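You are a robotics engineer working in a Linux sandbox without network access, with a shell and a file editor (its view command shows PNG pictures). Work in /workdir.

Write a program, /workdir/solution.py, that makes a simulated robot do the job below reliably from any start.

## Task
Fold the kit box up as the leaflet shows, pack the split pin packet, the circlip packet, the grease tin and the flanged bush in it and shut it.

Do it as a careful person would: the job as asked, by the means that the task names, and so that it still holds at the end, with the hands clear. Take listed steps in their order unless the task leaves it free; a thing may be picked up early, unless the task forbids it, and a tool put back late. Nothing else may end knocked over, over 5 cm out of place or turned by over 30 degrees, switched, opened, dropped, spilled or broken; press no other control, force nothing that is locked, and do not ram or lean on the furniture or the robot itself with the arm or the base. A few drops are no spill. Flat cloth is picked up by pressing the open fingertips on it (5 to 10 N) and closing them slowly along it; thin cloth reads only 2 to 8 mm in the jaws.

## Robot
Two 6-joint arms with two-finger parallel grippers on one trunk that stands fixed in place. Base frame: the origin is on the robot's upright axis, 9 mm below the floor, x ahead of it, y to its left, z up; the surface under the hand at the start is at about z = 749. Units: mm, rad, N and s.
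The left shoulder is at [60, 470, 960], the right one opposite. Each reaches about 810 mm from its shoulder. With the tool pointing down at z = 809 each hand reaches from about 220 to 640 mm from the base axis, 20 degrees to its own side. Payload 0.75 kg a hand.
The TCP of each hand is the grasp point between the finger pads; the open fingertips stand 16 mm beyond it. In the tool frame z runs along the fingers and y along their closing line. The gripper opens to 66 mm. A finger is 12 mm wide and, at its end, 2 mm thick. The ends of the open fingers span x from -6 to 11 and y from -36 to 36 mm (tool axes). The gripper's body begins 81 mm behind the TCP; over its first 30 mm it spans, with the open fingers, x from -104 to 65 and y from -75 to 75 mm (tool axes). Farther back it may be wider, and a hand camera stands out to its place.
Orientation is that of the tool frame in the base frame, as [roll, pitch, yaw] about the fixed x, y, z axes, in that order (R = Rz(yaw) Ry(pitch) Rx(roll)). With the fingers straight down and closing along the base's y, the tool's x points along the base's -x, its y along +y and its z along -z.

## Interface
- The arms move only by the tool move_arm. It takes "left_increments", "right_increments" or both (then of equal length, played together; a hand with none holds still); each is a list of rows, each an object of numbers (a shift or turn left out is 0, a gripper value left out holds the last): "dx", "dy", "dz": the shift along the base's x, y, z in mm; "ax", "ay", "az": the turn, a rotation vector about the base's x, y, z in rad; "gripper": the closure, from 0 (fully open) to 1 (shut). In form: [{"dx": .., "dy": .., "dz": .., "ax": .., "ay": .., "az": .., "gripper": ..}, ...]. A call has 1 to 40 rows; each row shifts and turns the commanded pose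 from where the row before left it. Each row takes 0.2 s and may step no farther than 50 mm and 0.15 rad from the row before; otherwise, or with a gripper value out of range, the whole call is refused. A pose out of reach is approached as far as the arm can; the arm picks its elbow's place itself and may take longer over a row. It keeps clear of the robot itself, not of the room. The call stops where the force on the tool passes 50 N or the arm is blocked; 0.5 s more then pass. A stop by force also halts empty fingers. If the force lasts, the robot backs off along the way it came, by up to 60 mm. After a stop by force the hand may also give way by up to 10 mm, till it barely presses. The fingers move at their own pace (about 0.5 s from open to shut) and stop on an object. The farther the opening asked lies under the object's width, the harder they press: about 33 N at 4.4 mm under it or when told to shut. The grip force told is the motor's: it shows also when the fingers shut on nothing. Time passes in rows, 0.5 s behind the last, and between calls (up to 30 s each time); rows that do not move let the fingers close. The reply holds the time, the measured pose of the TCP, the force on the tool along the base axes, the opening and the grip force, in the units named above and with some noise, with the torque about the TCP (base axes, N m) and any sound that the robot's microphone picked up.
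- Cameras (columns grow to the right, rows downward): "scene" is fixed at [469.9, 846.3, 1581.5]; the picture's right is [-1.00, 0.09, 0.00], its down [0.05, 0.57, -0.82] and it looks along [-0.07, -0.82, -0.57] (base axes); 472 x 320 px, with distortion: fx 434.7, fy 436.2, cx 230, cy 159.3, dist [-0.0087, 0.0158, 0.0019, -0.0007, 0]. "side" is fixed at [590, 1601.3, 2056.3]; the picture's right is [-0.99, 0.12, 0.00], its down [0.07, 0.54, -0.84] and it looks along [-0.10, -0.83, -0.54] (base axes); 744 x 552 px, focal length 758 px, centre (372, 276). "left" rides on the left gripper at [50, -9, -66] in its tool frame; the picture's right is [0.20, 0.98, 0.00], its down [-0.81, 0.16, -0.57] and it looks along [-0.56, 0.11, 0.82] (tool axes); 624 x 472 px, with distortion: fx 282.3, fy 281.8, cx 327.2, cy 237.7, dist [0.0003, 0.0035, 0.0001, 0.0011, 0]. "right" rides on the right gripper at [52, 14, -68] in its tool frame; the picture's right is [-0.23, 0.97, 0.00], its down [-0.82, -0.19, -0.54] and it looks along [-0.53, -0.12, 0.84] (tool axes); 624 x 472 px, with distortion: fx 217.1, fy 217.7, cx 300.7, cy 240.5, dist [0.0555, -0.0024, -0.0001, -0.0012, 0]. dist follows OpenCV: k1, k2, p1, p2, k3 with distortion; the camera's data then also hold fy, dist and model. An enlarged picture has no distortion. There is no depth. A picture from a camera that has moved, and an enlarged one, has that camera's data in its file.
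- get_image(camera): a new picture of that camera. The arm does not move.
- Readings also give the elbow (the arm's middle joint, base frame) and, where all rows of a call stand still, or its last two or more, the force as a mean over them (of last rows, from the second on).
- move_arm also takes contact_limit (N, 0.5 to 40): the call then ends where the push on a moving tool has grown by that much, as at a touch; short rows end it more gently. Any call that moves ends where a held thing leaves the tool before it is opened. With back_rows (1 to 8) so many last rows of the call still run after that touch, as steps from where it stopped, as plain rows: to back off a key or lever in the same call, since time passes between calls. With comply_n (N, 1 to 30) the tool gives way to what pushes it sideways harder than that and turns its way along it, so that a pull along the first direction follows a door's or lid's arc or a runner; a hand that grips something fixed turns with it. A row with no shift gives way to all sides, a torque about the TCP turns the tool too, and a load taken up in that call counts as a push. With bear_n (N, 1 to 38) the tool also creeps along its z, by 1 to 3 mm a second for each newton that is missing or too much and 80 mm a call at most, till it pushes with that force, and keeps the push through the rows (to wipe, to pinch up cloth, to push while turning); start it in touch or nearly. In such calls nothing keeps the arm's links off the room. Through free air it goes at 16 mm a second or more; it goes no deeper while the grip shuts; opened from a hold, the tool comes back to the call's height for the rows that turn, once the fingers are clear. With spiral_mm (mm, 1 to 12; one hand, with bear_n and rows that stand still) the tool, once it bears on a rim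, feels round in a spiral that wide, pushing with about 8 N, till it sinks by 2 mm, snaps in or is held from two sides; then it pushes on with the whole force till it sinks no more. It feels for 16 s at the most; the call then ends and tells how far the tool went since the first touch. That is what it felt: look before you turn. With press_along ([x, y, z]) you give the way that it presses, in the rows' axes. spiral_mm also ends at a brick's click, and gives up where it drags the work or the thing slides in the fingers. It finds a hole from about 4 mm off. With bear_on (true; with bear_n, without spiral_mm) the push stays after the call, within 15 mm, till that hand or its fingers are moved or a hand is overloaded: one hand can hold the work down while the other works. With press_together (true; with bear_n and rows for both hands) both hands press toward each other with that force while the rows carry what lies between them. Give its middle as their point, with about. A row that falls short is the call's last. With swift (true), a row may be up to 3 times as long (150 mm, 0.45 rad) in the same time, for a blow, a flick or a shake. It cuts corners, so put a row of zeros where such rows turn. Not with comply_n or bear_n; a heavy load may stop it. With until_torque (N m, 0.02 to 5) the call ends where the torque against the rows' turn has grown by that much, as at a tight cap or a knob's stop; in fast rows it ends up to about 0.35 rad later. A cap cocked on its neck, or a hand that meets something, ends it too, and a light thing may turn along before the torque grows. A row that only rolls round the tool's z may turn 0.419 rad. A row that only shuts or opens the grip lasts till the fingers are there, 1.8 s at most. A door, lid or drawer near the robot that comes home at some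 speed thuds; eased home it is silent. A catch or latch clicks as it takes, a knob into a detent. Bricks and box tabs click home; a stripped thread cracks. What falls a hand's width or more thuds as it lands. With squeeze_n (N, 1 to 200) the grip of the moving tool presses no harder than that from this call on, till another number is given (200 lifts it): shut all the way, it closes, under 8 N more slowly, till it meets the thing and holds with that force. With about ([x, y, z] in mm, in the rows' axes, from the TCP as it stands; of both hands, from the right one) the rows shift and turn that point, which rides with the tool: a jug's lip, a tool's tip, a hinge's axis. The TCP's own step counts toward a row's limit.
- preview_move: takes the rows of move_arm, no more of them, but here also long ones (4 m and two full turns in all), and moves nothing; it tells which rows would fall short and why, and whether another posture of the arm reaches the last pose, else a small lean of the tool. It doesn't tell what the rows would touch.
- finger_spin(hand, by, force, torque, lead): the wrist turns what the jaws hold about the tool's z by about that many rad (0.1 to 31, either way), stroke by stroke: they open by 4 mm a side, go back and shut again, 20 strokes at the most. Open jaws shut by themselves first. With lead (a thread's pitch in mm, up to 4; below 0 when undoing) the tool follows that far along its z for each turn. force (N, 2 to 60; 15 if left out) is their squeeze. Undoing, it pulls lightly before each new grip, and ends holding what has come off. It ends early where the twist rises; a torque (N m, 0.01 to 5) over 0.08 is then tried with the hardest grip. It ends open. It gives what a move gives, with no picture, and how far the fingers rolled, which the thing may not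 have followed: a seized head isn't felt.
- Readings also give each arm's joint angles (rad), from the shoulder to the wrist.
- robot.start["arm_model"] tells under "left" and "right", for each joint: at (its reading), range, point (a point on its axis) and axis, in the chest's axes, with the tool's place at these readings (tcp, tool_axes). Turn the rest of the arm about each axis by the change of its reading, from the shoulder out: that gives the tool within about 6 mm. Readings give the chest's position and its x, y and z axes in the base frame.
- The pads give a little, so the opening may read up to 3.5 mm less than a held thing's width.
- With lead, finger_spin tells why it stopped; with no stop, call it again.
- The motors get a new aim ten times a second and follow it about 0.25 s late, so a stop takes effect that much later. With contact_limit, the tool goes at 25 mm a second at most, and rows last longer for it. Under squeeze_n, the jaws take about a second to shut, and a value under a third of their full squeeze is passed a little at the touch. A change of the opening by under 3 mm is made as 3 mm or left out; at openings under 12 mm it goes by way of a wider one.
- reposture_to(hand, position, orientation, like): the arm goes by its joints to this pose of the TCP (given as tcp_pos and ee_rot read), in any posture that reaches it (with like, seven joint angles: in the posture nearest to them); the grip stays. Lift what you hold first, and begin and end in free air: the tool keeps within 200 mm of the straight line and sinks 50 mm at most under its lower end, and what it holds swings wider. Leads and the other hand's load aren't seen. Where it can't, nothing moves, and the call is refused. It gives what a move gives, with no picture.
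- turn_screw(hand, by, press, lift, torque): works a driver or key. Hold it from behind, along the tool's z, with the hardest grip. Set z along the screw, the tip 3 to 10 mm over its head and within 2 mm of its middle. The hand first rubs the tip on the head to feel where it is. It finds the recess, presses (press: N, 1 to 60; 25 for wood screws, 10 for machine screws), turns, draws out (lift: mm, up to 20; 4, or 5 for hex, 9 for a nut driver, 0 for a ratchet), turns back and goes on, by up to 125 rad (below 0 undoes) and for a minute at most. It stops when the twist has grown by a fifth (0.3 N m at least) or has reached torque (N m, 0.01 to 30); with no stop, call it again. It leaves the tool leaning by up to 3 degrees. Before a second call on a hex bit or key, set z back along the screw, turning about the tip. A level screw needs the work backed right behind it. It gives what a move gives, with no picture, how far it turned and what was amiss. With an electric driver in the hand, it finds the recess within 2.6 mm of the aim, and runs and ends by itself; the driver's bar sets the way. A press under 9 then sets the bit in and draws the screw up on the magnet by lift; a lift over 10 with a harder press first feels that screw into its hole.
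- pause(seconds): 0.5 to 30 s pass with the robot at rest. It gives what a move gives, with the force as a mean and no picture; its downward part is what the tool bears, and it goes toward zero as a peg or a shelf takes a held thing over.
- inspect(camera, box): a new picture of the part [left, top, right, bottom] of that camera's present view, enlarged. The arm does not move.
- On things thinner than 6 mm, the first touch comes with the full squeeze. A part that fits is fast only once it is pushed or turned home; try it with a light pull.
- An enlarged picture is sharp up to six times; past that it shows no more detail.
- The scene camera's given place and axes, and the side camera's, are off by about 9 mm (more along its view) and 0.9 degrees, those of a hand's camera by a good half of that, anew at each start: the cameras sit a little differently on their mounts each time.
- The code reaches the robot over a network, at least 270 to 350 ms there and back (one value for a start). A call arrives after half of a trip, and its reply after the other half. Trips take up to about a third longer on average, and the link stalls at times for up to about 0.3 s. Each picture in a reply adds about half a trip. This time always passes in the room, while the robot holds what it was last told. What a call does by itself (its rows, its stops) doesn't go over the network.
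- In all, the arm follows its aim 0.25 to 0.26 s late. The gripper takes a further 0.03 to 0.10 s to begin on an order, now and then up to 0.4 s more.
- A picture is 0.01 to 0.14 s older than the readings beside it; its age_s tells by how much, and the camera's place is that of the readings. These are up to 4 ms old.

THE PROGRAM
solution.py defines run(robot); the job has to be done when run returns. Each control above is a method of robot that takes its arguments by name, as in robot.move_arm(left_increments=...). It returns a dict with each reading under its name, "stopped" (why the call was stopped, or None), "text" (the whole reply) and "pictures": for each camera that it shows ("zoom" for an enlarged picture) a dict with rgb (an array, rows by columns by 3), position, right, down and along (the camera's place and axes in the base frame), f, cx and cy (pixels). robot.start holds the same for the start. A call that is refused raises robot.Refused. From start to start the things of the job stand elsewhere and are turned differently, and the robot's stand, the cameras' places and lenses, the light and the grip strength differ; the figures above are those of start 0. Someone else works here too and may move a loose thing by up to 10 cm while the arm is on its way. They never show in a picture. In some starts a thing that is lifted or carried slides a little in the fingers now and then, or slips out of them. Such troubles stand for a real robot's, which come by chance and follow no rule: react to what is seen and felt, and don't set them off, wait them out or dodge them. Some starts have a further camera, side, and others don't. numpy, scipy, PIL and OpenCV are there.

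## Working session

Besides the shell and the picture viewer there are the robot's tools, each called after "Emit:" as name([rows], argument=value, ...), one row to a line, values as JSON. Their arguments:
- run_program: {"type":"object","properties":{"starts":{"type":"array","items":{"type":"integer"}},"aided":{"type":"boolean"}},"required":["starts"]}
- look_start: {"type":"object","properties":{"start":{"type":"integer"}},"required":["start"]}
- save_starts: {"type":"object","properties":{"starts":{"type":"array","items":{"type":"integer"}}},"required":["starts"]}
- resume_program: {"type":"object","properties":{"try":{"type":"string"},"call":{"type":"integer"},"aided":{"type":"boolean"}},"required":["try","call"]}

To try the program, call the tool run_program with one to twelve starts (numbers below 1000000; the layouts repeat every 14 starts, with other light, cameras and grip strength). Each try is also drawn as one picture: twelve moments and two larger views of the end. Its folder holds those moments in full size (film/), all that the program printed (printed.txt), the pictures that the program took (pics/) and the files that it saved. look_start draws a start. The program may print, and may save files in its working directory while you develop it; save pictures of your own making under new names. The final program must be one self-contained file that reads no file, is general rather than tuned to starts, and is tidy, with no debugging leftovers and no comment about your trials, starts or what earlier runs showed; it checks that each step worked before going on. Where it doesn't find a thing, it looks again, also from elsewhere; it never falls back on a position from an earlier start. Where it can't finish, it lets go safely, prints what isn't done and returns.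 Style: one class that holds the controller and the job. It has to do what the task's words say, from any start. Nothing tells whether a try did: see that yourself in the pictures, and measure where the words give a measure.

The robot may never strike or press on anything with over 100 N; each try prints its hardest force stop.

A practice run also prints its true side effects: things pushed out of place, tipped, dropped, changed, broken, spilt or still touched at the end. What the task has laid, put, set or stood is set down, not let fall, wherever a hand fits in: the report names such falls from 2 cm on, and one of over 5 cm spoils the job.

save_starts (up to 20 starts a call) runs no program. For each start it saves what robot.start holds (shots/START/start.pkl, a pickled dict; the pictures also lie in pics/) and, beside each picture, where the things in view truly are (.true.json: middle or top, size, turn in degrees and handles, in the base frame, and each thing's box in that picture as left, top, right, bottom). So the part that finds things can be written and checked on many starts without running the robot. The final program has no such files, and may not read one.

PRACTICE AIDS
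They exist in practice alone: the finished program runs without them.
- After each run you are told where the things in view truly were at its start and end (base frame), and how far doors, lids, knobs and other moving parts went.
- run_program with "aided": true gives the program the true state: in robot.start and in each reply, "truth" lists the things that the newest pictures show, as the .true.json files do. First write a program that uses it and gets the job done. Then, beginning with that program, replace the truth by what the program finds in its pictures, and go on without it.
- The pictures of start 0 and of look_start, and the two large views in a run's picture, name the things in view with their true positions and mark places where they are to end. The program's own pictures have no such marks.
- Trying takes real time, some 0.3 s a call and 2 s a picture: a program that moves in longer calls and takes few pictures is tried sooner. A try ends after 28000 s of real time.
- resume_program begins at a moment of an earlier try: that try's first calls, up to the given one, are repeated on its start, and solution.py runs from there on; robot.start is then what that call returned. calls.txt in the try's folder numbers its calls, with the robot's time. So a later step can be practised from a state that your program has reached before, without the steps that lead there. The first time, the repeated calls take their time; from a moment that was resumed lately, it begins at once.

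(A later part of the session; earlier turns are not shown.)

```bash
cd /workdir; sed -n 880,1250p dev/job.py; cat dev/dbg.py
```

```text
        self.swing(LEFT, self.rest[LEFT])
        for left in (2, 1, 0):
            try:
                self.find_blank()
                self.take_stock(shots + self.calibrate())
                break
            except RuntimeError as error:
                if not left:
                    raise
                print(f'survey: {error}')
                self.zero, self.mount = dict(zero), dict(mount)
                shots = list(self.look_round())
        self.find_rests()
        for camera in list(self.fixed):
            shot = self.shoot(camera, put(self.box, (0, 50, 0)), 240)
            if self.align(shot, .04):
                self.fixed[camera] = shot['pose']
            else:
                print('no fit', camera)  # dev
                del self.fixed[camera]

    def look_round(self):
        for hand, side in HANDS.items():
            for waist in (1, .6, .2):
                self.swing(hand, np.array([side * waist, -.2, 1.5, 0, 1.75, 0]))
                yield self.shoot(hand)
            self.swing(hand, self.rest[hand])

    def find_rests(self):
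        """Turns each resting arm out of the fixed cameras' view of the box."""
        marks, eyes = put(self.box, lattice([(-150, 150), (-170, 290), (0, 0)], 60)), [eye[:3, 3] for eye in self.fixed.values()]
        for hand, side in HANDS.items():
            options = []
            for waist in np.linspace(self.rest[hand][0], -.25 * side, 4):
                q = np.r_[waist, self.rest[hand][1:]]
                cloud = self.arm_cloud(hand, q)[:, None]
                hidden = sum((norm(np.cross(cloud - eye, unit(marks - eye)), axis=2).min(0) < 40).mean() for eye in eyes)
                if not options or self.room(hand, q, OPEN, self.things, ())[0] > 30:
                    options.append((hidden + .05 * len(options), q))
            self.rest[hand] = min(options, key=lambda option: option[0])[1]
            self.swing(hand, self.rest[hand])

    def take_stock(self, shots):
        for shot in shots:
            shot['pose'] = self.tip_at(shot['name'], shot['q']) @ inv(TIP) @ self.mount[shot['name']]
        taken = [(put(self.box, (0, y, 0)), 185) for y in (-100, 0, 100, 200)]
        self.leaflet, self.tray = self.find_leaflet(shots), self.find_tray(shots, self.box, 550, taken)
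        if self.leaflet is None or self.tray is None:
            raise RuntimeError('the tray or the leaflet is not to be seen')
        self.edge = pose(rz(heading(self.box + self.tray + self.leaflet)), put(self.box, (0, -178, 0)))
        self.parts, self.packed = [], {}
        self.map_things()

    # ------------------------------------------------------------------ packing

    def parts_on(self, where, shot):
        """The parts that a picture shows in the box, on the tray, or on the tray and the bench round it."""
        ground, outside = raised(self.tray, TRAY_FLOOR), (np.abs(GRID) - TRAY)[..., :2].max(2)
        zones = [outside < 2]
        if where == 'box':
            ground, zones = raised(self.box, CARD), [(np.abs(GRID - 3 * EY) < (99, 65, 1)).all(2)]
        elif where == 'bench':
            card = cv2.resize(cv2.dilate(self.shadow(shot, self.fold).astype('u1'), disc(1)), shot['free'].shape[::-1])
            shot, zones = dict(shot, free=shot['free'] * (1 - card)), [outside < 9, outside > -7]
        parts = [dict(part, where=where) for part in self.find_parts(shot, ground, zones)]
        return [part for part in parts if part['frame'][0, 3] > 190 and self.margins(part['frame'][None], np.zeros((1, 3)))['leaflet'] > 10]

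    def hover(self, hand, place, distance, view=0):
        """A picture of a place from above; the views differ in how the hand is turned."""
        def path(lean, roll):
            return [pose(self.pointing(hand, place, lean, 0, roll), place) @ pose(place=(distance / 6, 0, -distance))]
        self.clear(OTHER[hand])
        options = ranked(costs(range(0, 41, 5), .2), costs(range(-90, 91, 30), .06, (0, 60, -60)[view % 3]))
        self.reach(hand, path(*self.choose(hand, path, options))[0], OPEN, 0)
        return self.shoot(hand)

    @staticmethod
    def near(part, others, gap=15):
        return [other for other in others if norm((other['frame'] - part['frame'])[:2, 3]) < gap]

    def nearest(self, place):
        return min(HANDS, key=lambda hand: norm(place - self.shoulder[hand]))

    def scan(self):
        """Finds the parts that are still to be packed: on the tray, on the bench or astray in the box."""
        place, missing = self.tray[:3, 3], len(SLOTS) - len(self.packed)
        shot = self.hover(self.nearest(place), place, 290, self.attempt)
        self.log('scan', [shot])
        tray = self.find_tray([shot], self.tray, 300)
        self.tray = self.tray if tray is None else tray
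        parts = sorted(self.parts_on('tray', shot), key=lambda part: (not part['round'], norm(part['frame'][:2, 3])))
        if len(parts) < missing:
            between = .6 * place + .4 * self.box[:3, 3]
            astray = [part for part in self.parts_on('bench', self.hover(self.nearest(between), between, 290, self.attempt))
                      + self.parts_on('bench', shot) if not self.near(part, parts, 25)]
            parts += sorted(astray, key=lambda part: norm(part['frame'][:3, 3] - between))[:1]
            inside = self.parts_on('box', self.hover(RIGHT, self.box[:3, 3], 220, self.attempt))
            parts[:0] = [part for part in inside if len(inside) > len(self.packed) and not self.near(part, self.packed_parts())]
        self.parts = parts[:missing]
        if not parts:
            raise RuntimeError('no part is to be seen')
        self.note('scan', round(self.share, 2), [(part['frame'][:2, 3].round(), part['sides'].round(), part['round'], part['where']) for part in self.parts])

    def packed_parts(self):
        return [dict(part, frame=self.box @ part['frame']) for part in self.packed.values()]

    @staticmethod
    def part_cloud(part):
        ring = border(part['sides'] / 2, 4)[0]
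        return put(part['frame'], (unit(ring) * part['sides'][1] / 2 if part['round'] else ring) + PART_HEIGHT * EZ)

    def ferry(self, part, hands):
        """The hand, and its poses, that best take a part from where it lies to a free place in the box."""
        others = [self.part_cloud(other) for other in self.parts[1:] + self.packed_parts()]
        card, plans, spare = np.concatenate([self.card_cloud(), *others]), [], self.spare
        free = [slot for slot in range(len(SLOTS)) if slot not in self.packed]
        free = [slot for slot in free if (slot < 2) == part['round']] or free
        places = {(slot, shift): abs(shift) / 9 + slot % 2 * (6 if slot < 2 else 0)
                  for slot in free for shift in ((0,) if slot < 2 else (0, 9, 18, -9))}

        def opening(skew):
            return min((part['sides'][0] + 12) / np.cos(rad(skew)) + abs(skew) / 6, OPEN)

        def take(twist, skew, tilt, lean):
            tip = part['frame'] @ pose(rz(rad(twist + skew))) @ held((0, 0, 0), tilt, 1, lean)
            ends = put(inv(self.tray) @ tip, [(x, y * opening(skew), 0) for x in (-6, 6) for y in (-.5, .5)])
            outside = (np.abs(ends) - TRAY)[:, :2].max(1)
            ground = np.where((-11 < outside) & (outside < 20), 11, TRAY_FLOOR)
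            tip = raised(tip, max((ground + 2 - ends[:, 2]).max(), 5))
            return [tip, backed(tip, 90), raised(tip, 70)]

        def leave(place, twist, tilt, lean):
            spot = np.r_[SLOTS[place[0]], CARD] + place[1] * EY
            tip = self.box @ pose(rz(rad(twist)), spot) @ held((0, 0, 7 + abs(tilt) / 4), tilt, 1, lean)
            return [tip, raised(tip, 70)]
        twists, skews = (range(0, 360, 30), (0,)) if part['round'] else ((0, 180), (-12, 0, 12))
        grips = ranked(costs(twists), costs(skews, .3), costs(range(-15, 16, 5), .6), costs(range(-40, 41, 5), .2))
        grips = [(cost, grip) for cost, grip in grips
                 if take(*grip)[0][2, 3] - self.box[2, 3] + .38 * abs(grip[2]) - .07 * abs(grip[3]) < TRAY_FLOOR + PART_HEIGHT - 1]
        for hand in hands:
            self.spare, rigid = 18, self.arm_cloud(OTHER[hand], self.rest[OTHER[hand]])
            try:
                _, skew, tilt, lean = first = self.choose(hand, take, grips, opening(0), rigid, card)
                turns = (0, -15, 15, -30, 30, -45, 45) if part['round'] else (0, -6, 6)
                options = ranked(places, {half + twist + skew / 4: abs(twist) / turns[-1] for half in (0, 180) for twist in turns},
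                                 costs(range(tilt - 10, tilt + 11, 5), .5, tilt), costs(range(lean - 20, lean + 21, 5), .3, lean))
                last = self.choose(hand, leave, options, opening(0) - 4, rigid, card, 0)
            except RuntimeError:
                continue
            start, end = take(*first)[0], leave(*last)[0]
            low = put(end @ inv(start) @ part['frame'], border(part['sides'] / 2, 10)[0])[:, 2].min() - self.box[2, 3] - CARD
            plans.append((self.spare - np.abs(first[1:]) @ (.3, .6, .2), self.spare, hand, start, raised(end, -low), opening(skew), skew, last[0][0]))
        if not plans:
            raise RuntimeError('no hand can take the part to the box')
        _, least, *plan = max(plans, key=lambda plan: plan[0])
        self.spare = min(spare, least)
        return plan

    def holds(self, hand):
        return self.now[hand + '_gripper_width'] > 10

    def grasp(self, hand, part, take, width, skew):
        """Shuts the fingers on a part; one that is caught askew is turned where it lies and taken anew."""
        self.reach(hand, raised(take, 25), width, 0)
        self.move(hand, take, speed=30, free=False)
        self.move(hand, width=0, free=False)
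        self.wait(1)
        self.tell('grip', hand)
        caught = self.now[hand + '_gripper_width']
        if skew and caught > part['sides'][0] + 3.5:
            angle = np.sign(skew) * min(2.6 * (caught + 2 - part['sides'][0]), 28)
            self.move(hand, pose(rz(rad(angle)) @ take[:3, :3], take[:3, 3]), speed=20, free=False)
            if self.now[hand + '_gripper_width'] > caught - 4:
                self.move(hand, width=width, free=False)
            self.move(hand, take, speed=20, free=False)
            self.move(hand, width=0, free=False)
            self.wait(1)
            self.tell('grip', hand)

    def transfer(self, hand, take, leave):
        """Lays a part down at a pose given in the box; if the hand does not get down there, it brings the part back."""
        for target in (self.box @ leave, take):
            if self.holds(hand):
                self.move(hand, raised(self.wanted(hand), 30), speed=50, push=(0, 0, 0), free=False)
            if self.holds(hand):
                self.reach(hand, raised(target, 55), 0, 15)
            if self.holds(hand) and target is not take:
                self.look()
                target = self.box @ leave
                self.move(hand, raised(target, 50))
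            if not self.holds(hand):
                raise RuntimeError('the part is not in the fingers')
            self.move(hand, target, speed=25, push=-2 * EZ)
            self.tell('laid', hand)
            if (self.tip(hand) - target)[2, 3] < 12:
                break
        self.move(hand, width=self.now[hand + '_gripper_width'] + 8, push=(0, 0, 0), free=False)
        self.move(hand, raised(target, 75), speed=60)
        if target is take:
            raise RuntimeError('the part did not go into the box')

    def draw_near(self, part):
        """Drags a part by its top toward the nearer hand."""
        start = put(part['frame'], (0, 0, PART_HEIGHT + 3))
        hand = self.nearest(start)
        end = start + 110 * unit((self.shoulder[hand] - start) * [1, 1, 0])
        if part['where'] == 'tray':
            end = put(self.tray, np.clip(put(inv(self.tray), end), np.r_[50 - TRAY[:2], 0], np.r_[TRAY[:2] - 50, 50]))

        def path(lean, roll):
            tips = [pose(self.pointing(hand, start, lean, 0, roll), place) for place in (start, end)]
            return [*tips, raised(tips[0], 50)]
        self.clear(OTHER[hand])
        tips = path(*self.choose(hand, path, ranked(costs(range(0, 61, 10), .1), costs((0, 180))), 20, card=self.card_cloud()))
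        self.press(hand, tips[0], 20, 4)
        self.move(hand, tips[1], speed=40)
        self.tell('drawn', hand)
        self.lift(hand)

    def topple(self, hand, part):
        """Tips a part that stands on edge over till it falls flat."""
        def path(twist, side, lean):
            edge = part['frame'] @ pose(rz(rad(twist))) @ pose(place=9 * side * EX)
            tips = [edge @ pose(ry(rad(side * tilt))) @ held((-9 * side, 0, 28), 0, 1, lean) for tilt in (0, 20, 40)]
            return [*tips, backed(tips[-1], 60), raised(tips[0], 50)]
        tips = path(*self.choose(hand, path, ranked(costs((0, 180)), FLIPS, costs(range(-40, 41, 10), .2)), 40, card=self.card_cloud()))
        self.squeeze = 8
        self.reach(hand, tips[0], 50)
        self.move(hand, width=0, free=False)
        self.move(hand, *tips[1:3], speed=25, free=False)
        self.move(hand, width=28, free=False)
        self.move(hand, tips[3], speed=40)

    def pack(self):
        part = self.parts[0]
        if part['where'] == 'box' and self.attempt > 2:
            return self.count_in(part, min(set(range(len(SLOTS))) - set(self.packed),
                                           key=lambda slot: norm(put(self.box, (*SLOTS[slot], 0)) - part['frame'][:3, 3])))
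        self.map_things(tray=False)
        try:
            hand, take, *_ = self.ferry(part, HANDS)
        except RuntimeError:
            if self.dry or part['where'] == 'box':
                raise
            self.parts = []
            return self.draw_near(part)
        if self.dry:
            return
        self.clear(OTHER[hand])
        self.squeeze = 12 if part['round'] else 9
        self.reach(hand, backed(take, 90), OPEN, 0)
        shot = self.shoot(hand)
        self.log('near', [shot])
        near = self.near(part, self.parts_on(part['where'], shot), 25)
        if not near:
            raise RuntimeError('the part is not where it was')
        if near[0]['whole'] and near[0]['sides'][0] < 26 and self.attempt < 4:
            self.parts = []
            return self.topple(hand, near[0])
        if near[0]['whole']:
            part = dict(near[0], round=part['round'], frame=pose(part['frame'][:3, :3], near[0]['frame'][:3, 3]) if part['round'] else near[0]['frame'])
        self.note('part', part['frame'][:2, 3], part['sides'], near[0]['whole'])
        hand, take, leave, width, skew, slot = self.ferry(part, [hand])
        self.grasp(hand, part, take, width, skew)
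        leave = inv(self.box) @ leave
        self.transfer(hand, take, leave)
        self.move(hand, width=OPEN)
        shot, part = self.shoot(hand), dict(part, frame=self.box @ leave @ inv(take) @ part['frame'])
        self.log('laid', [shot])
        near = self.near(part, self.parts_on('box', shot), 20) or self.near(part, self.parts_on('box', self.hover(RIGHT, self.box[:3, 3], 220)), 20)
        if not near:
            raise RuntimeError('the part is not seen in the box')
        self.note('seen', put(inv(self.box), near[0]['frame'][:3, 3]), near[0]['sides'])
        self.count_in(dict(part, frame=near[0]['frame']), slot)

    def count_in(self, part, slot):
        self.packed, self.parts = {**self.packed, slot: dict(part, frame=inv(self.box) @ part['frame'])}, self.parts[1:]

    # ------------------------------------------------------------------ the whole job

    def let_go(self):
        """Frees the hands, last the one that holds the box down."""
        for hand in sorted(HANDS, key=self.pressing):
            width = min(self.now[hand + '_gripper_width'] + (15 if self.fast or hand == LEFT else OPEN), OPEN)
            for way in (backed(raised(self.tip(hand), 25), 35), raised(self.tip(hand), 50)):
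                try:
                    self.move(hand, self.tip(hand), push=(0, 0, 0), free=False)
                    self.move(hand, raised(self.wanted(hand), 5), width=width, free=False)
                    self.move(hand, way, speed=40)
                    break
                except (RuntimeError, self.robot.Refused) as error:
                    print(f'letting go: {error}')

    def review(self):
        """Takes the hands away and sees anew how the box stands."""
        self.let_go()
        self.parts = []
        self.map_things()
        self.look()
        for hand in HANDS:
            self.clear(hand)
        shots = self.glance() + [self.hover(RIGHT, put(self.box, (0, 60, 30)), 240)]
        self.refit(shots)

    def work(self):
        """Goes on with the first step that is not done, and returns the names of those left."""
        steps, tries, upset = self.steps(), [], False
        while True:
            try:
                if upset:
                    self.review()
                left = [step for step in steps if not step[3]()]
                if not left or tries.count(left[0][0]) == 6:
                    return [step[0] for step in left]
                name, action = left[0][:2]
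                self.attempt, upset = tries.count(name), False
                tries.append(name)
                self.begin(steps.index(left[0]), name)
                if action is type(self).pack and not self.parts:
                    self.scan()
                self.relocate(self.best_place(left))
                action(self)
                self.map_things()
            except (RuntimeError, ValueError, self.robot.Refused) as error:
                print(f'{tries[-1]}: {error}')
                if upset:
                    return [step[0] for step in steps if not step[3]()]
                upset = True

    def run(self):
        left = ['find the box, the tray and the leaflet']
        try:
            self.survey()
            left = self.work()
            if left:
                self.let_go()
            for hand in HANDS:
                self.clear(hand)
        except (RuntimeError, self.robot.Refused) as error:
            print(error)
        print('Not done: ' + ', '.join(left) if left else 'The box is folded, packed and shut.')

    def steps(self):
        """The job: for each step its name, its action, where it wants the box, and its check."""
        def panel(name, action, angle, *wishes):
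            return (f"fold the {'right' if name[1] > 0 else 'left'} {name[0]}", lambda job: action(job, name), wishes,
                    lambda: self.fold[name] > angle)
        kind = type(self)
        return [
            panel(('side', 1), kind.fold_side, 68, ('platform', 150, 10, 225), ('platform', 146, -128, 190), (RIGHT, 0, 0, -500)),
            panel(('side', -1), kind.fold_side, 68, (RIGHT, -150, 0, -565), ('tray', -150, 0, 40), ('platform', 110, -128, 190)),
            panel(('back ear', 1), kind.fold_ear, 62, ('platform', 110, 68, 280), ('platform', -80, -100, 280), (LEFT, -80, -100, -650)),
            panel(('back ear', -1), kind.fold_ear, 62, (RIGHT, -110, 68, -530), ('platform', -80, -100, 290), (LEFT, -80, -100, -650)),
            panel(('front ear', 1), kind.fold_ear, 62, ('platform', 110, -68, 272), (LEFT, -80, -100, -670)),
            panel(('front ear', -1), kind.fold_ear, 62, (RIGHT, -110, -68, -530), ('platform', -40, -160, 280), (LEFT, -80, -160, -650)),
            ('crease the front wall', kind.start_front,
             [('platform', 96, -165, 194), ('platform', -120, -200, 280), ('edge', 0, -175, 0), (RIGHT, 0, -145, -565), (LEFT, -85, -150, -675)],
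             lambda: sum(self.fold[name] for name in FRONT) > 24),
            ('raise the front wall', kind.raise_front, [('platform', 96, -165, 198), ('platform', -120, -200, 245), (LEFT, -80, -20, -755)],
             lambda: self.fold['front'] > 24),
            ('lock the front wall', kind.fold_front, [('platform', 110, -140, 190), ('platform', -120, -200, 220), (LEFT, -80, 0, -735), (RIGHT, 40, -70, -540)],
             lambda: 'front' in self.fast),
            panel(('wing', 1), kind.fold_wing, 87, ('platform', 138, 200, 260), (RIGHT, 0, 200, -440), ('leaflet', 138, 200, 70)),
            panel(('wing', -1), kind.fold_wing, 87, (RIGHT, -138, 200, -560), ('tray', -138, 200, 40), ('leaflet', -138, 200, 70)),
            ('raise the back wall', kind.raise_back,
             [(RIGHT, 0, 294, -560), ('leaflet', 0, 294, 70), (LEFT, -100, 0, -690), (LEFT, -400, 0, -740)],
             lambda: self.fold['back'] + self.fold['lid'] > 33),
            *[(f'pack part {count} of 4', kind.pack, [(LEFT, 0, 0, -670)] * (norm(self.tray[:2, 3] - self.shoulder[RIGHT][:2]) > 640).item(),
               lambda count=count: len(self.packed) >= count) for count in (1, 2, 3, 4)],
            ('shut the lid', kind.shut, [(LEFT, -55, -63, -680), ('platform', -55, -180, 230), (RIGHT, 0, 200, -520)],
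             lambda: self.fold['back'] + self.fold['lid'] > 174)]
"""Development helpers: state snapshots for resume_program, truth printing."""
import pickle,numpy as np,cv2,os,glob
from core import *
np.set_printoptions(suppress=True,linewidth=200,precision=1)
NAMES={'front wall':'front','wall top':'top','inner wall':'inner','back wall':'back','lid':'lid','lid flap':'flap'}
for w,s in HANDS.items():
    NAMES.update({w+' side':('side',s),w+' front ear':('front ear',s),w+' back ear':('back ear',s),w+' lid wing':('wing',s)})
def short(k): return k if isinstance(k,str) else 'LR'[k[1]>0]+''.join(w[0] for w in k[0].split())
class Spy:
    def __init__(s,robot): s.r=robot;s.start=robot.start;s.Refused=robot.Refused;s.n=0;s.last=robot.start;s.trace=[]
    def __getattr__(s,name):
        def f(**k):
            s.n+=1;s.last=getattr(s.r,name)(**k)
            s.trace.append((s.n,name,{a:b for a,b in s.last.items() if a!='pictures'}))
            for a in s.last['text'].splitlines():
                if any(w in a.lower() for w in('sound','hear','micro','click','thud')): print('  SOUND',s.n,a[:200])
            return s.last
        return f
class Dbg:
    def truth(s): return {t['name']:t for t in s.robot.last.get('truth',[])}
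    def true_fold(s): return {NAMES[n[8:]]:t['now'] for n,t in s.truth().items() if n[8:] in NAMES}
    def true_box(s):
        b=s.truth().get('kit box');return None if b is None else pose(rz(rad(b['yaw'])),np.array(b['centre'])-[0,0,1.5])
    def note(s,*a):
        if not s.dry or s.__dict__.get('loud'): print('  ',*a)
    def tell(s,tag,*hands):
        if s.dry: return
        o=f'[{s.robot.n}] {tag}:';b=s.truth().get('kit box')
        if b: d=inv(s.box)@s.__dict__.get("off",np.eye(4))@s.true_box();o+=' box%s y%.0f t%s'%(d[:3,3].round().astype(int),deg(np.arctan2(d[1,0],d[0,0])),b['tilt'])
        old=s.__dict__.setdefault('told',{});new={k:v for k,v in s.true_fold().items() if abs(v-old.get(k,0))>1.5};old.update(new)
        o+=' '+' '.join(f'{short(k)}={v:.0f}' for k,v in sorted(new.items(),key=lambda x:short(x[0])))
        for h in hands: o+=f" | {h[0]} {put(inv(s.box),s.tip(h)[:3,3])} e{s.box[:3,:3].T@(s.tip(h)-s.wanted(h))[:3,3]} F{(s.box[:3,:3].T@s.now[h+'_force']).round().astype(int)} w{s.now[h+'_gripper_width']:.0f} g{s.now[h+'_grasp_force']:.0f}"
        print(' '.join(o.split()),flush=True)
    def mark(s,name):
        if s.dry: return
        pickle.dump(({k:v for k,v in s.__dict__.items() if k!='robot'},s.robot.n),open(f'state_{name}.pkl','wb'));print('MARK',name,s.robot.n,flush=True)
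    @classmethod
    def restore(cls,robot,run,name):
        s=cls.__new__(cls);d,n=pickle.load(open(f'/workdir/runs/{run}/state_{name}.pkl','rb'));s.__dict__.update(d);s.robot=Spy(robot);s.robot.n=n;s.__dict__.pop('last',0);return s
    @classmethod
    def find(cls,robot,*runs):
        best=None
        for f in sum([glob.glob(f'/workdir/runs/{r}_start*/state_*.pkl') for r in runs],[]):
            if f.split('/')[-2].split('start')[1]!=os.getcwd().split('start')[-1] and 'start' in os.getcwd(): continue
            now=pickle.load(open(f,'rb'))[0]['now'];e=abs(now['t']-robot.start['t'])/5+sum(norm(np.subtract(now[h+'_tcp_pos'],robot.start[h+'_tcp_pos'])) for h in HANDS)
            if best is None or e<best[0]: best=e,f
        print('  from',best);return cls.restore(robot,best[1].split('/')[-2],best[1].split('state_')[1][:-4])
    def snap(s,tag,cam='scene',at=(0,0,30),r=130):
        if s.dry: return
        sh=s.shoot(cam) if cam in HANDS else s.shoot(cam,put(s.box,at),r);cv2.imwrite(f'v{s.robot.n:03d}_{tag}.png',sh['rgb'][...,::-1]);return sh
    def at(s,p,z=(0,0,-1),y=(1,0,0)):
        z=unit(z);x=unit(np.cross(y,z));return s.box@pose(np.c_[x,np.cross(z,x),z],p)
    def to(s,h,T,width=None):
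        q=s.joints_for(h,T,None);print('  q',h,np.round(q,2).tolist());s.swing(h,q,width)
    def play(s,tracks,free=True):
        super().play(tracks,free)
        if s.dry: return
        with open('lag.pkl','ab') as f:
            for h in tracks:
                q=s.joints(h);ax,pt,T=s.chain(h,q);J=np.cross(ax,(T@TIP)[:3,3]-pt)*1e-3
                pickle.dump(dict(n=s.robot.n,h=h,q=q,e=q-s.solve(h,s.aim[h],q)-s.lag_terms(h,q,0*q)@s.lag[h],d=s.drift[h].copy(),t=J@s.now[h+'_force'],p=s.push[h]),f)
    def upright(s,h,p,bend=.6):
        P=put(s.box,p);d=s.box[:3,:3].T@unit((s.shoulder[h]-P)*[1,1,0])
        for a in range(0,80,3):
            z=lean(a,d)
            if s.joints_for(h,s.at(p,z,np.cross(d,EZ)),None)[2]>bend: return z,np.cross(d,EZ)
def guarded(f):
    def run(robot):
        import sys
        out=sys.stdout;sys.stdout=open('full.txt','w')
        inner(robot)
        sys.stdout.close();sys.stdout=out
        print(''.join([l[:160] for l in open('full.txt') if not l.startswith((' ','[','MARK','STEP','blank','calib'))][-4:]))
    def inner(robot):
        try: f(robot)
        except Exception as e:
            import traceback;print('ERROR',repr(e),[(x.name,x.lineno) for x in traceback.extract_tb(e.__traceback__)][1:])
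    return run
def lean(a,d=(1,0,0)): return -np.cos(rad(a))*EZ-np.sin(rad(a))*unit(d)
from job import *
class X(Dbg,Job):
    trust=True
    def log(s,tag,shots,**k):
        S=[{**{a:b for a,b in x.items() if a not in('tan','hue','light','rgb','free')},'png':cv2.imencode('.png',np.dstack([x['rgb'],x['free'].astype('u1')]))[1]} for x in shots]
        pickle.dump(dict(shots=S,box=s.box,fold=dict(s.fold),tray=s.tray,things=s.truth(),off=s.__dict__.get('off'),**k),open(f'log_{s.robot.n:04d}_{tag}.pkl','wb'))
    def shoot(s,*a,**k):
        sh=super().shoot(*a,**k);s.__dict__.setdefault('T',{}).update(s.truth());return sh
    def fine_box(s,T):
        F={NAMES[n[8:]]:t['now'] for n,t in T.items() if n[8:] in NAMES};fr=s.frames({**s.fold,**F});A=[];B=[]
        if 'kit box' in T: A.append((0,0));B.append(T['kit box']['centre'][:2])
        for n,t in T.items():
            k=NAMES.get(n[8:]);p=k
            while p and p!='floor' and p in F: p=PANELS[p][0]
            if k and p=='floor': A.append(put(fr[PANELS[k][0]],(*PANELS[k][1],1.5))[:2]);B.append(t['pivot'][:2])
        if len(A)<3: return None,F
        A=np.array(A)@[1,1j];B=np.array(B)@[1,1j];a=np.angle(((B-B.mean())*np.conj(A-A.mean())).sum());c=B.mean()-A.mean()*np.exp(1j*a)
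        return pose(rz(a),(c.real,c.imag,s.box[2,3])),F
    def true_box(s):
        b=s.truth().get('kit box');return None if b is None else pose(rz(rad(b['yaw'])),(*b['centre'][:2],s.box[2,3]+b['centre'][2]-s.__dict__.setdefault('z0',b['centre'][2])))
    def anchor(s): s.off=s.box@inv(s.fine_box(s.T)[0]);s.true_box()
    def look(s,expect=(),place=None):
        s.fold.update(expect)
        if place is not None: s.box=place
        if s.dry: return
        shots=s.glance();B,F=s.fine_box(s.T);B=None if B is None else s.off@B
        s.log('look',shots,expect=dict(expect),B=B,F=F)
        share,doubt=s.fit(shots,list(expect));s.judge('look %.2f'%share,B,F)
    def glance(s): s.T={};return super().glance()
    def refit(s,shots):
        B,F=s.fine_box(s.T);B=None if B is None else s.off@B
        s.log('review',shots,expect={},B=B,F=F);super().refit(shots);s.judge('review',B,F)
    def judge(s,o,B,F):
        if B is not None:
            d=inv(B)@s.box
            if s.apart(B,s.box)>5:
                o+=' BADPOSE %s %.1f'%(d[:2,3],deg(heading(d)))
                if not s.trust: s.box=B
        for k,v in F.items():
            if abs(v-s.fold[k])>6 and k not in s.fast:
                o+=' BAD %s %.0f/%.0f'%(short(k),s.fold[k],v)
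                if not s.trust: s.fold[k]=v
        s.robot.last=dict(s.robot.last,truth=list(s.T.values()));s.tell(o)
    def begin(s,k,name):
        print('STEP',k,name,'t=%.0f'%s.now['t'],'call',s.robot.n,flush=True)
        pickle.dump(({k:v for k,v in s.__dict__.items() if k!='robot'},s.robot.n),open(f'state_{s.robot.n}.pkl','wb'))
        if k>=s.__dict__.get('last',99) or s.attempt>=s.__dict__.get('most',9): raise SystemError('enough')
    def go(s):
        left=s.work()
        if left: print('FAILED',left[0]);return
        for h in HANDS: s.clear(h)
        s.mark('end');s.look();print('DONE',{short(k):round(v) for k,v in s.true_fold().items()})
R,L='right','left'
```

```bash
cd /workdir; for s in 173 177 189; do echo == $s; awk '/^STEP 7/{c++} c==1||(c==0&&0)' runs/083_start$s/full.txt | head -22 | cut -c1-250; done
```

```text
== 173
STEP 7 raise the front wall t=631 call 291
   choose l (-85, 45, 0, -20, 0) card 18
   choose r ((-20, 10), 15, 30, 180) wrist 17
[303] front: box[0 0 0] y-0 t0 Lfe=84 Ls=78 Rfe=84 Rs=79 front=68 inner=3 top=50 | l [-86.7 -59.4 87.2] e[-1.7 0.7 -0. ] F[ 1 -7 2] w66 g0 | r [-15.9 11.2 4. ] e[ 4.1 1.2 -0.3] F[ 1 0 27] w66 g0
[309] look 0.57: box[0 0 0] y-0 t0 Lfe=78 Rfe=80 front=32 inner=2 top=35
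STEP 8 lock the front wall t=675 call 309
   move to [350. -92.] -155 [2, (8, 9)]
   choose r (('side', 1), 40, 1, 0) wrist 10
[319] carried: box[ -44 -101 0] y-7 t0 | r [ 65.8 -74.7 29.1] e[0.1 0.7 0. ] F[2 1 0] w2 g21
[324] look 0.47: box[0 0 0] y-0 t0
   choose r (-1, 70, -10, 0) limits 13
   choose l (-85, 35, 0, -10, 0) card 9
   choose r ((20, 10), 15, 60, 180) thing 16
[332] front: box[0 0 0] y-0 t0 Lfe=89 Ls=82 front=24 inner=-1 top=26 | l [-76.5 -42.8 70. ] e[ 8.5 -3.1 -10.5] F[ 2 -4 4] w66 g0 | r [23.7 12.5 3.7] e[ 3.7 2.5 -0.6] F[ 1 1 27] w66 g0
[333] front: box[0 0 0] y-0 t0 Lfe=78 | l [-79.1 -47.7 43.1] e[ 5.9 -15.4 -29.3] F[ 1 -3 2] w66 g0 | r [23.7 12.5 3.7] e[ 3.7 2.5 -0.6] F[ 1 1 31] w66 g0
[334] front: box[0 0 0] y-0 t0 Lfe=109 Ls=80 | l [-80. -35.7 45.1] e[ 5. -13.9 -26.4] F[ 1 -5 1] w66 g0 | r [23.7 12.5 3.7] e[ 3.7 2.5 -0.6] F[ 2 0 31] w66 g0
[335] front: box[0 0 0] y-0 t0 Lfe=78 | l [-75.7 -48.5 23.2] e[ 4.3 -12.8 -21.9] F[1 0 3] w66 g0 | r [23.7 12.5 3.7] e[ 3.7 2.5 -0.6] F[ 2 0 29] w66 g0
[341] look 0.58 BAD top 16/26 BAD inner 6/-1: box[0 0 0] y-0 t0
[341] front: box[0 0 0] y-0 t0 | l [-75.3 -48.3 23.2] e[ 4.5 -12.7 -21.9] F[0 0 4] w66 g0
lock the front wall: the front wall is not up
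[351] look 0.61 BAD inner 7/-1 BAD top 16/26: box[0 0 0] y0 t0
   choose r (0, 0)  18
== 177
STEP 7 raise the front wall t=689 call 314
   choose l (-85, 45, 0, -20, 0) card 18
   choose r ((-20, 10), 15, 30, 180)  18
[325] front: box[0 0 0] y-0 t0 Lfe=84 Ls=79 Rfe=84 Rs=79 front=67 inner=4 top=49 | l [-85. -60.5 88.1] e[0. 0.2 0.6] F[ 1 -7 2] w66 g1 | r [-16.2 10.7 4.1] e[ 3.8 0.7 -0.2] F[ 1 0 32] w66 g0
[331] look 0.61: box[0 0 0] y-0 t0 Lfe=80 Rfe=80 front=32 inner=2 top=32
STEP 8 lock the front wall t=730 call 331
   move to [350. -92.] -155 [4, (9, 9)]
   choose r (('side', 1), 40, -1, 15) wrist 13
[340] carried: box[-41 -97 0] y-6 t0 Rs=80 | r [ 69. -73.7 28.9] e[-0.9 -0.2 -0.2] F[3 1 1] w2 g20
[345] look 0.64: box[ 0 -1 0] y0 t0
   choose r (-1, 70, -10, 0) limits 12
   choose l (-85, 35, 0, -10, 0) card 9
   choose r ((20, 10), 15, 60, 180) thing 16
[354] front: box[ 0 -1 0] y0 t0 Lfe=83 front=23 inner=-1 top=24 | l [-79.7 -45.6 67.1] e[ 5.3 -5.9 -13.5] F[ 2 -3 2] w65 g0 | r [21.9 12.2 4.5] e[1.9 2.2 0.2] F[ 2 -1 35] w66 g0
[355] front: box[ 0 -1 0] y0 t0 Lfe=80 | l [-80.7 -47.9 43.2] e[ 4.3 -15.6 -29.2] F[ 1 -2 2] w65 g0 | r [21.9 12.2 4.5] e[1.9 2.2 0.2] F[ 1 0 37] w66 g0
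[356] front: box[ 0 -1 0] y0 t0 Lfe=109 | l [-80.3 -35.9 44.6] e[ 4.7 -14.1 -26.9] F[ 0 -4 1] w66 g0 | r [21.9 12.2 4.5] e[1.9 2.2 0.2] F[ 2 1 35] w66 g0
[357] front: box[ 0 -1 0] y0 t0 Lfe=80 | l [-74.7 -48.8 23.6] e[ 5.6 -12.8 -21. ] F[1 1 2] w65 g0 | r [21.9 12.1 4.5] e[1.9 2.1 0.2] F[ 0 0 39] w66 g0
[363] look 0.61 BAD front 11/22 BAD inner 11/-1: box[ 0 -1 0] y0 t0
[363] front: box[ 0 -1 0] y0 t0 | l [-74.9 -49. 23.6] e[ 5.7 -13. -21. ] F[ 0 -3 6] w65 g0
lock the front wall: the front wall is not up
[373] look 0.55 BAD inner 11/-1 BAD front 10/23: box[0 0 0] y0 t0
   choose r (0, 0)  18
== 189
STEP 7 raise the front wall t=656 call 277
   move to [ 362. -284.] -140 [4, (41, 10)]
   choose r (('side', -1), 0, 1, 0)  18
[288] carried: box[ -1 -15 0] y5 t0 | r [-106.7 -23.2 29.4] e[0.1 0.6 0.2] F[-2 0 0] w2 g22
[292] look 0.70: box[0 1 0] y0 t0
   choose l (-60, 35, 20, 0, 0) limits 10
   choose r ((20, 10), 15, 60, 180) wrist 18
[301] front: box[0 0 0] y0 t0 Lfe=83 Ls=78 Rfe=83 Rs=78 front=67 inner=3 top=37 | l [-64.8 -66. 91.7] e[-4.8 0.9 -0.1] F[-2 -6 2] w66 g1 | r [22.8 10.3 4.4] e[2.8 0.3 0.1] F[ 3 0 29] w65 g0
[306] look 0.51 BAD top 33/26: box[0 0 0] y1 t0 Lfe=78 Rfe=80 front=31 top=26
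STEP 8 lock the front wall t=726 call 306
   move to [ 362. -248.] -110 [-99, (29, -99), (30, 0), (35, 7)]
   choose r (('side', -1), 0, 1, 0)  18
[315] carried: box[-19 -31 0] y30 t0 | r [-113.9 -82.7 30.1] e[ 1.5 -0.4 1.1] F[-4 0 -1] w2 g20
[319] look 0.67 BAD top 33/26: box[0 1 0] y0 t0
   choose r (-1, 40, 0, 8) platform 5
   choose l (-85, 35, 0, -20, -20) platform 9
   choose r ((20, 40), 0, -60, 0) card 16
[329] front: box[0 1 0] y0 t0 Ls=84 front=23 top=20 | l [-91.8 -34. 70.2] e[-16.1 7.3 -10.3] F[-4 -6 7] w65 g0 | r [20.7 38.5 2.9] e[ 0.7 -1.5 -0.1] F[ 1 -1 25] w66 g0
[330] front: box[0 1 0] y0 t0 Ls=89 front=15 | l [-86.8 -33.8 70. ] e[-11. 0.2 -2.5] F[-10 -10 22] w65 g0 | r [21. 38.8 2.8] e[ 1. -1.2 -0.2] F[-1 -1 25] w66 g0
[331] front: box[4 5 0] y-1 t0 front=9 | l [-83.2 -25.8 70.1] e[-7.4 -2.3 -1.3] F[-12 -19 23] w66 g1 | r [24.9 43.4 2.6] e[ 4.9 3.4 -0.4] F[ 3 0 25] w66 g0
[332] front: box[4 6 0] y-1 t0 Ls=81 front=21 | l [-91.2 -25.4 68.6] e[-8. 0.4 -1.5] F[-1 -3 18] w65 g0 | r [25. 43.5 2.7] e[ 5. 3.5 -0.3] F[ 5 0 32] w66 g0
[337] look 0.69: box[-1 0 0] y-0 t0 Ls=32
```

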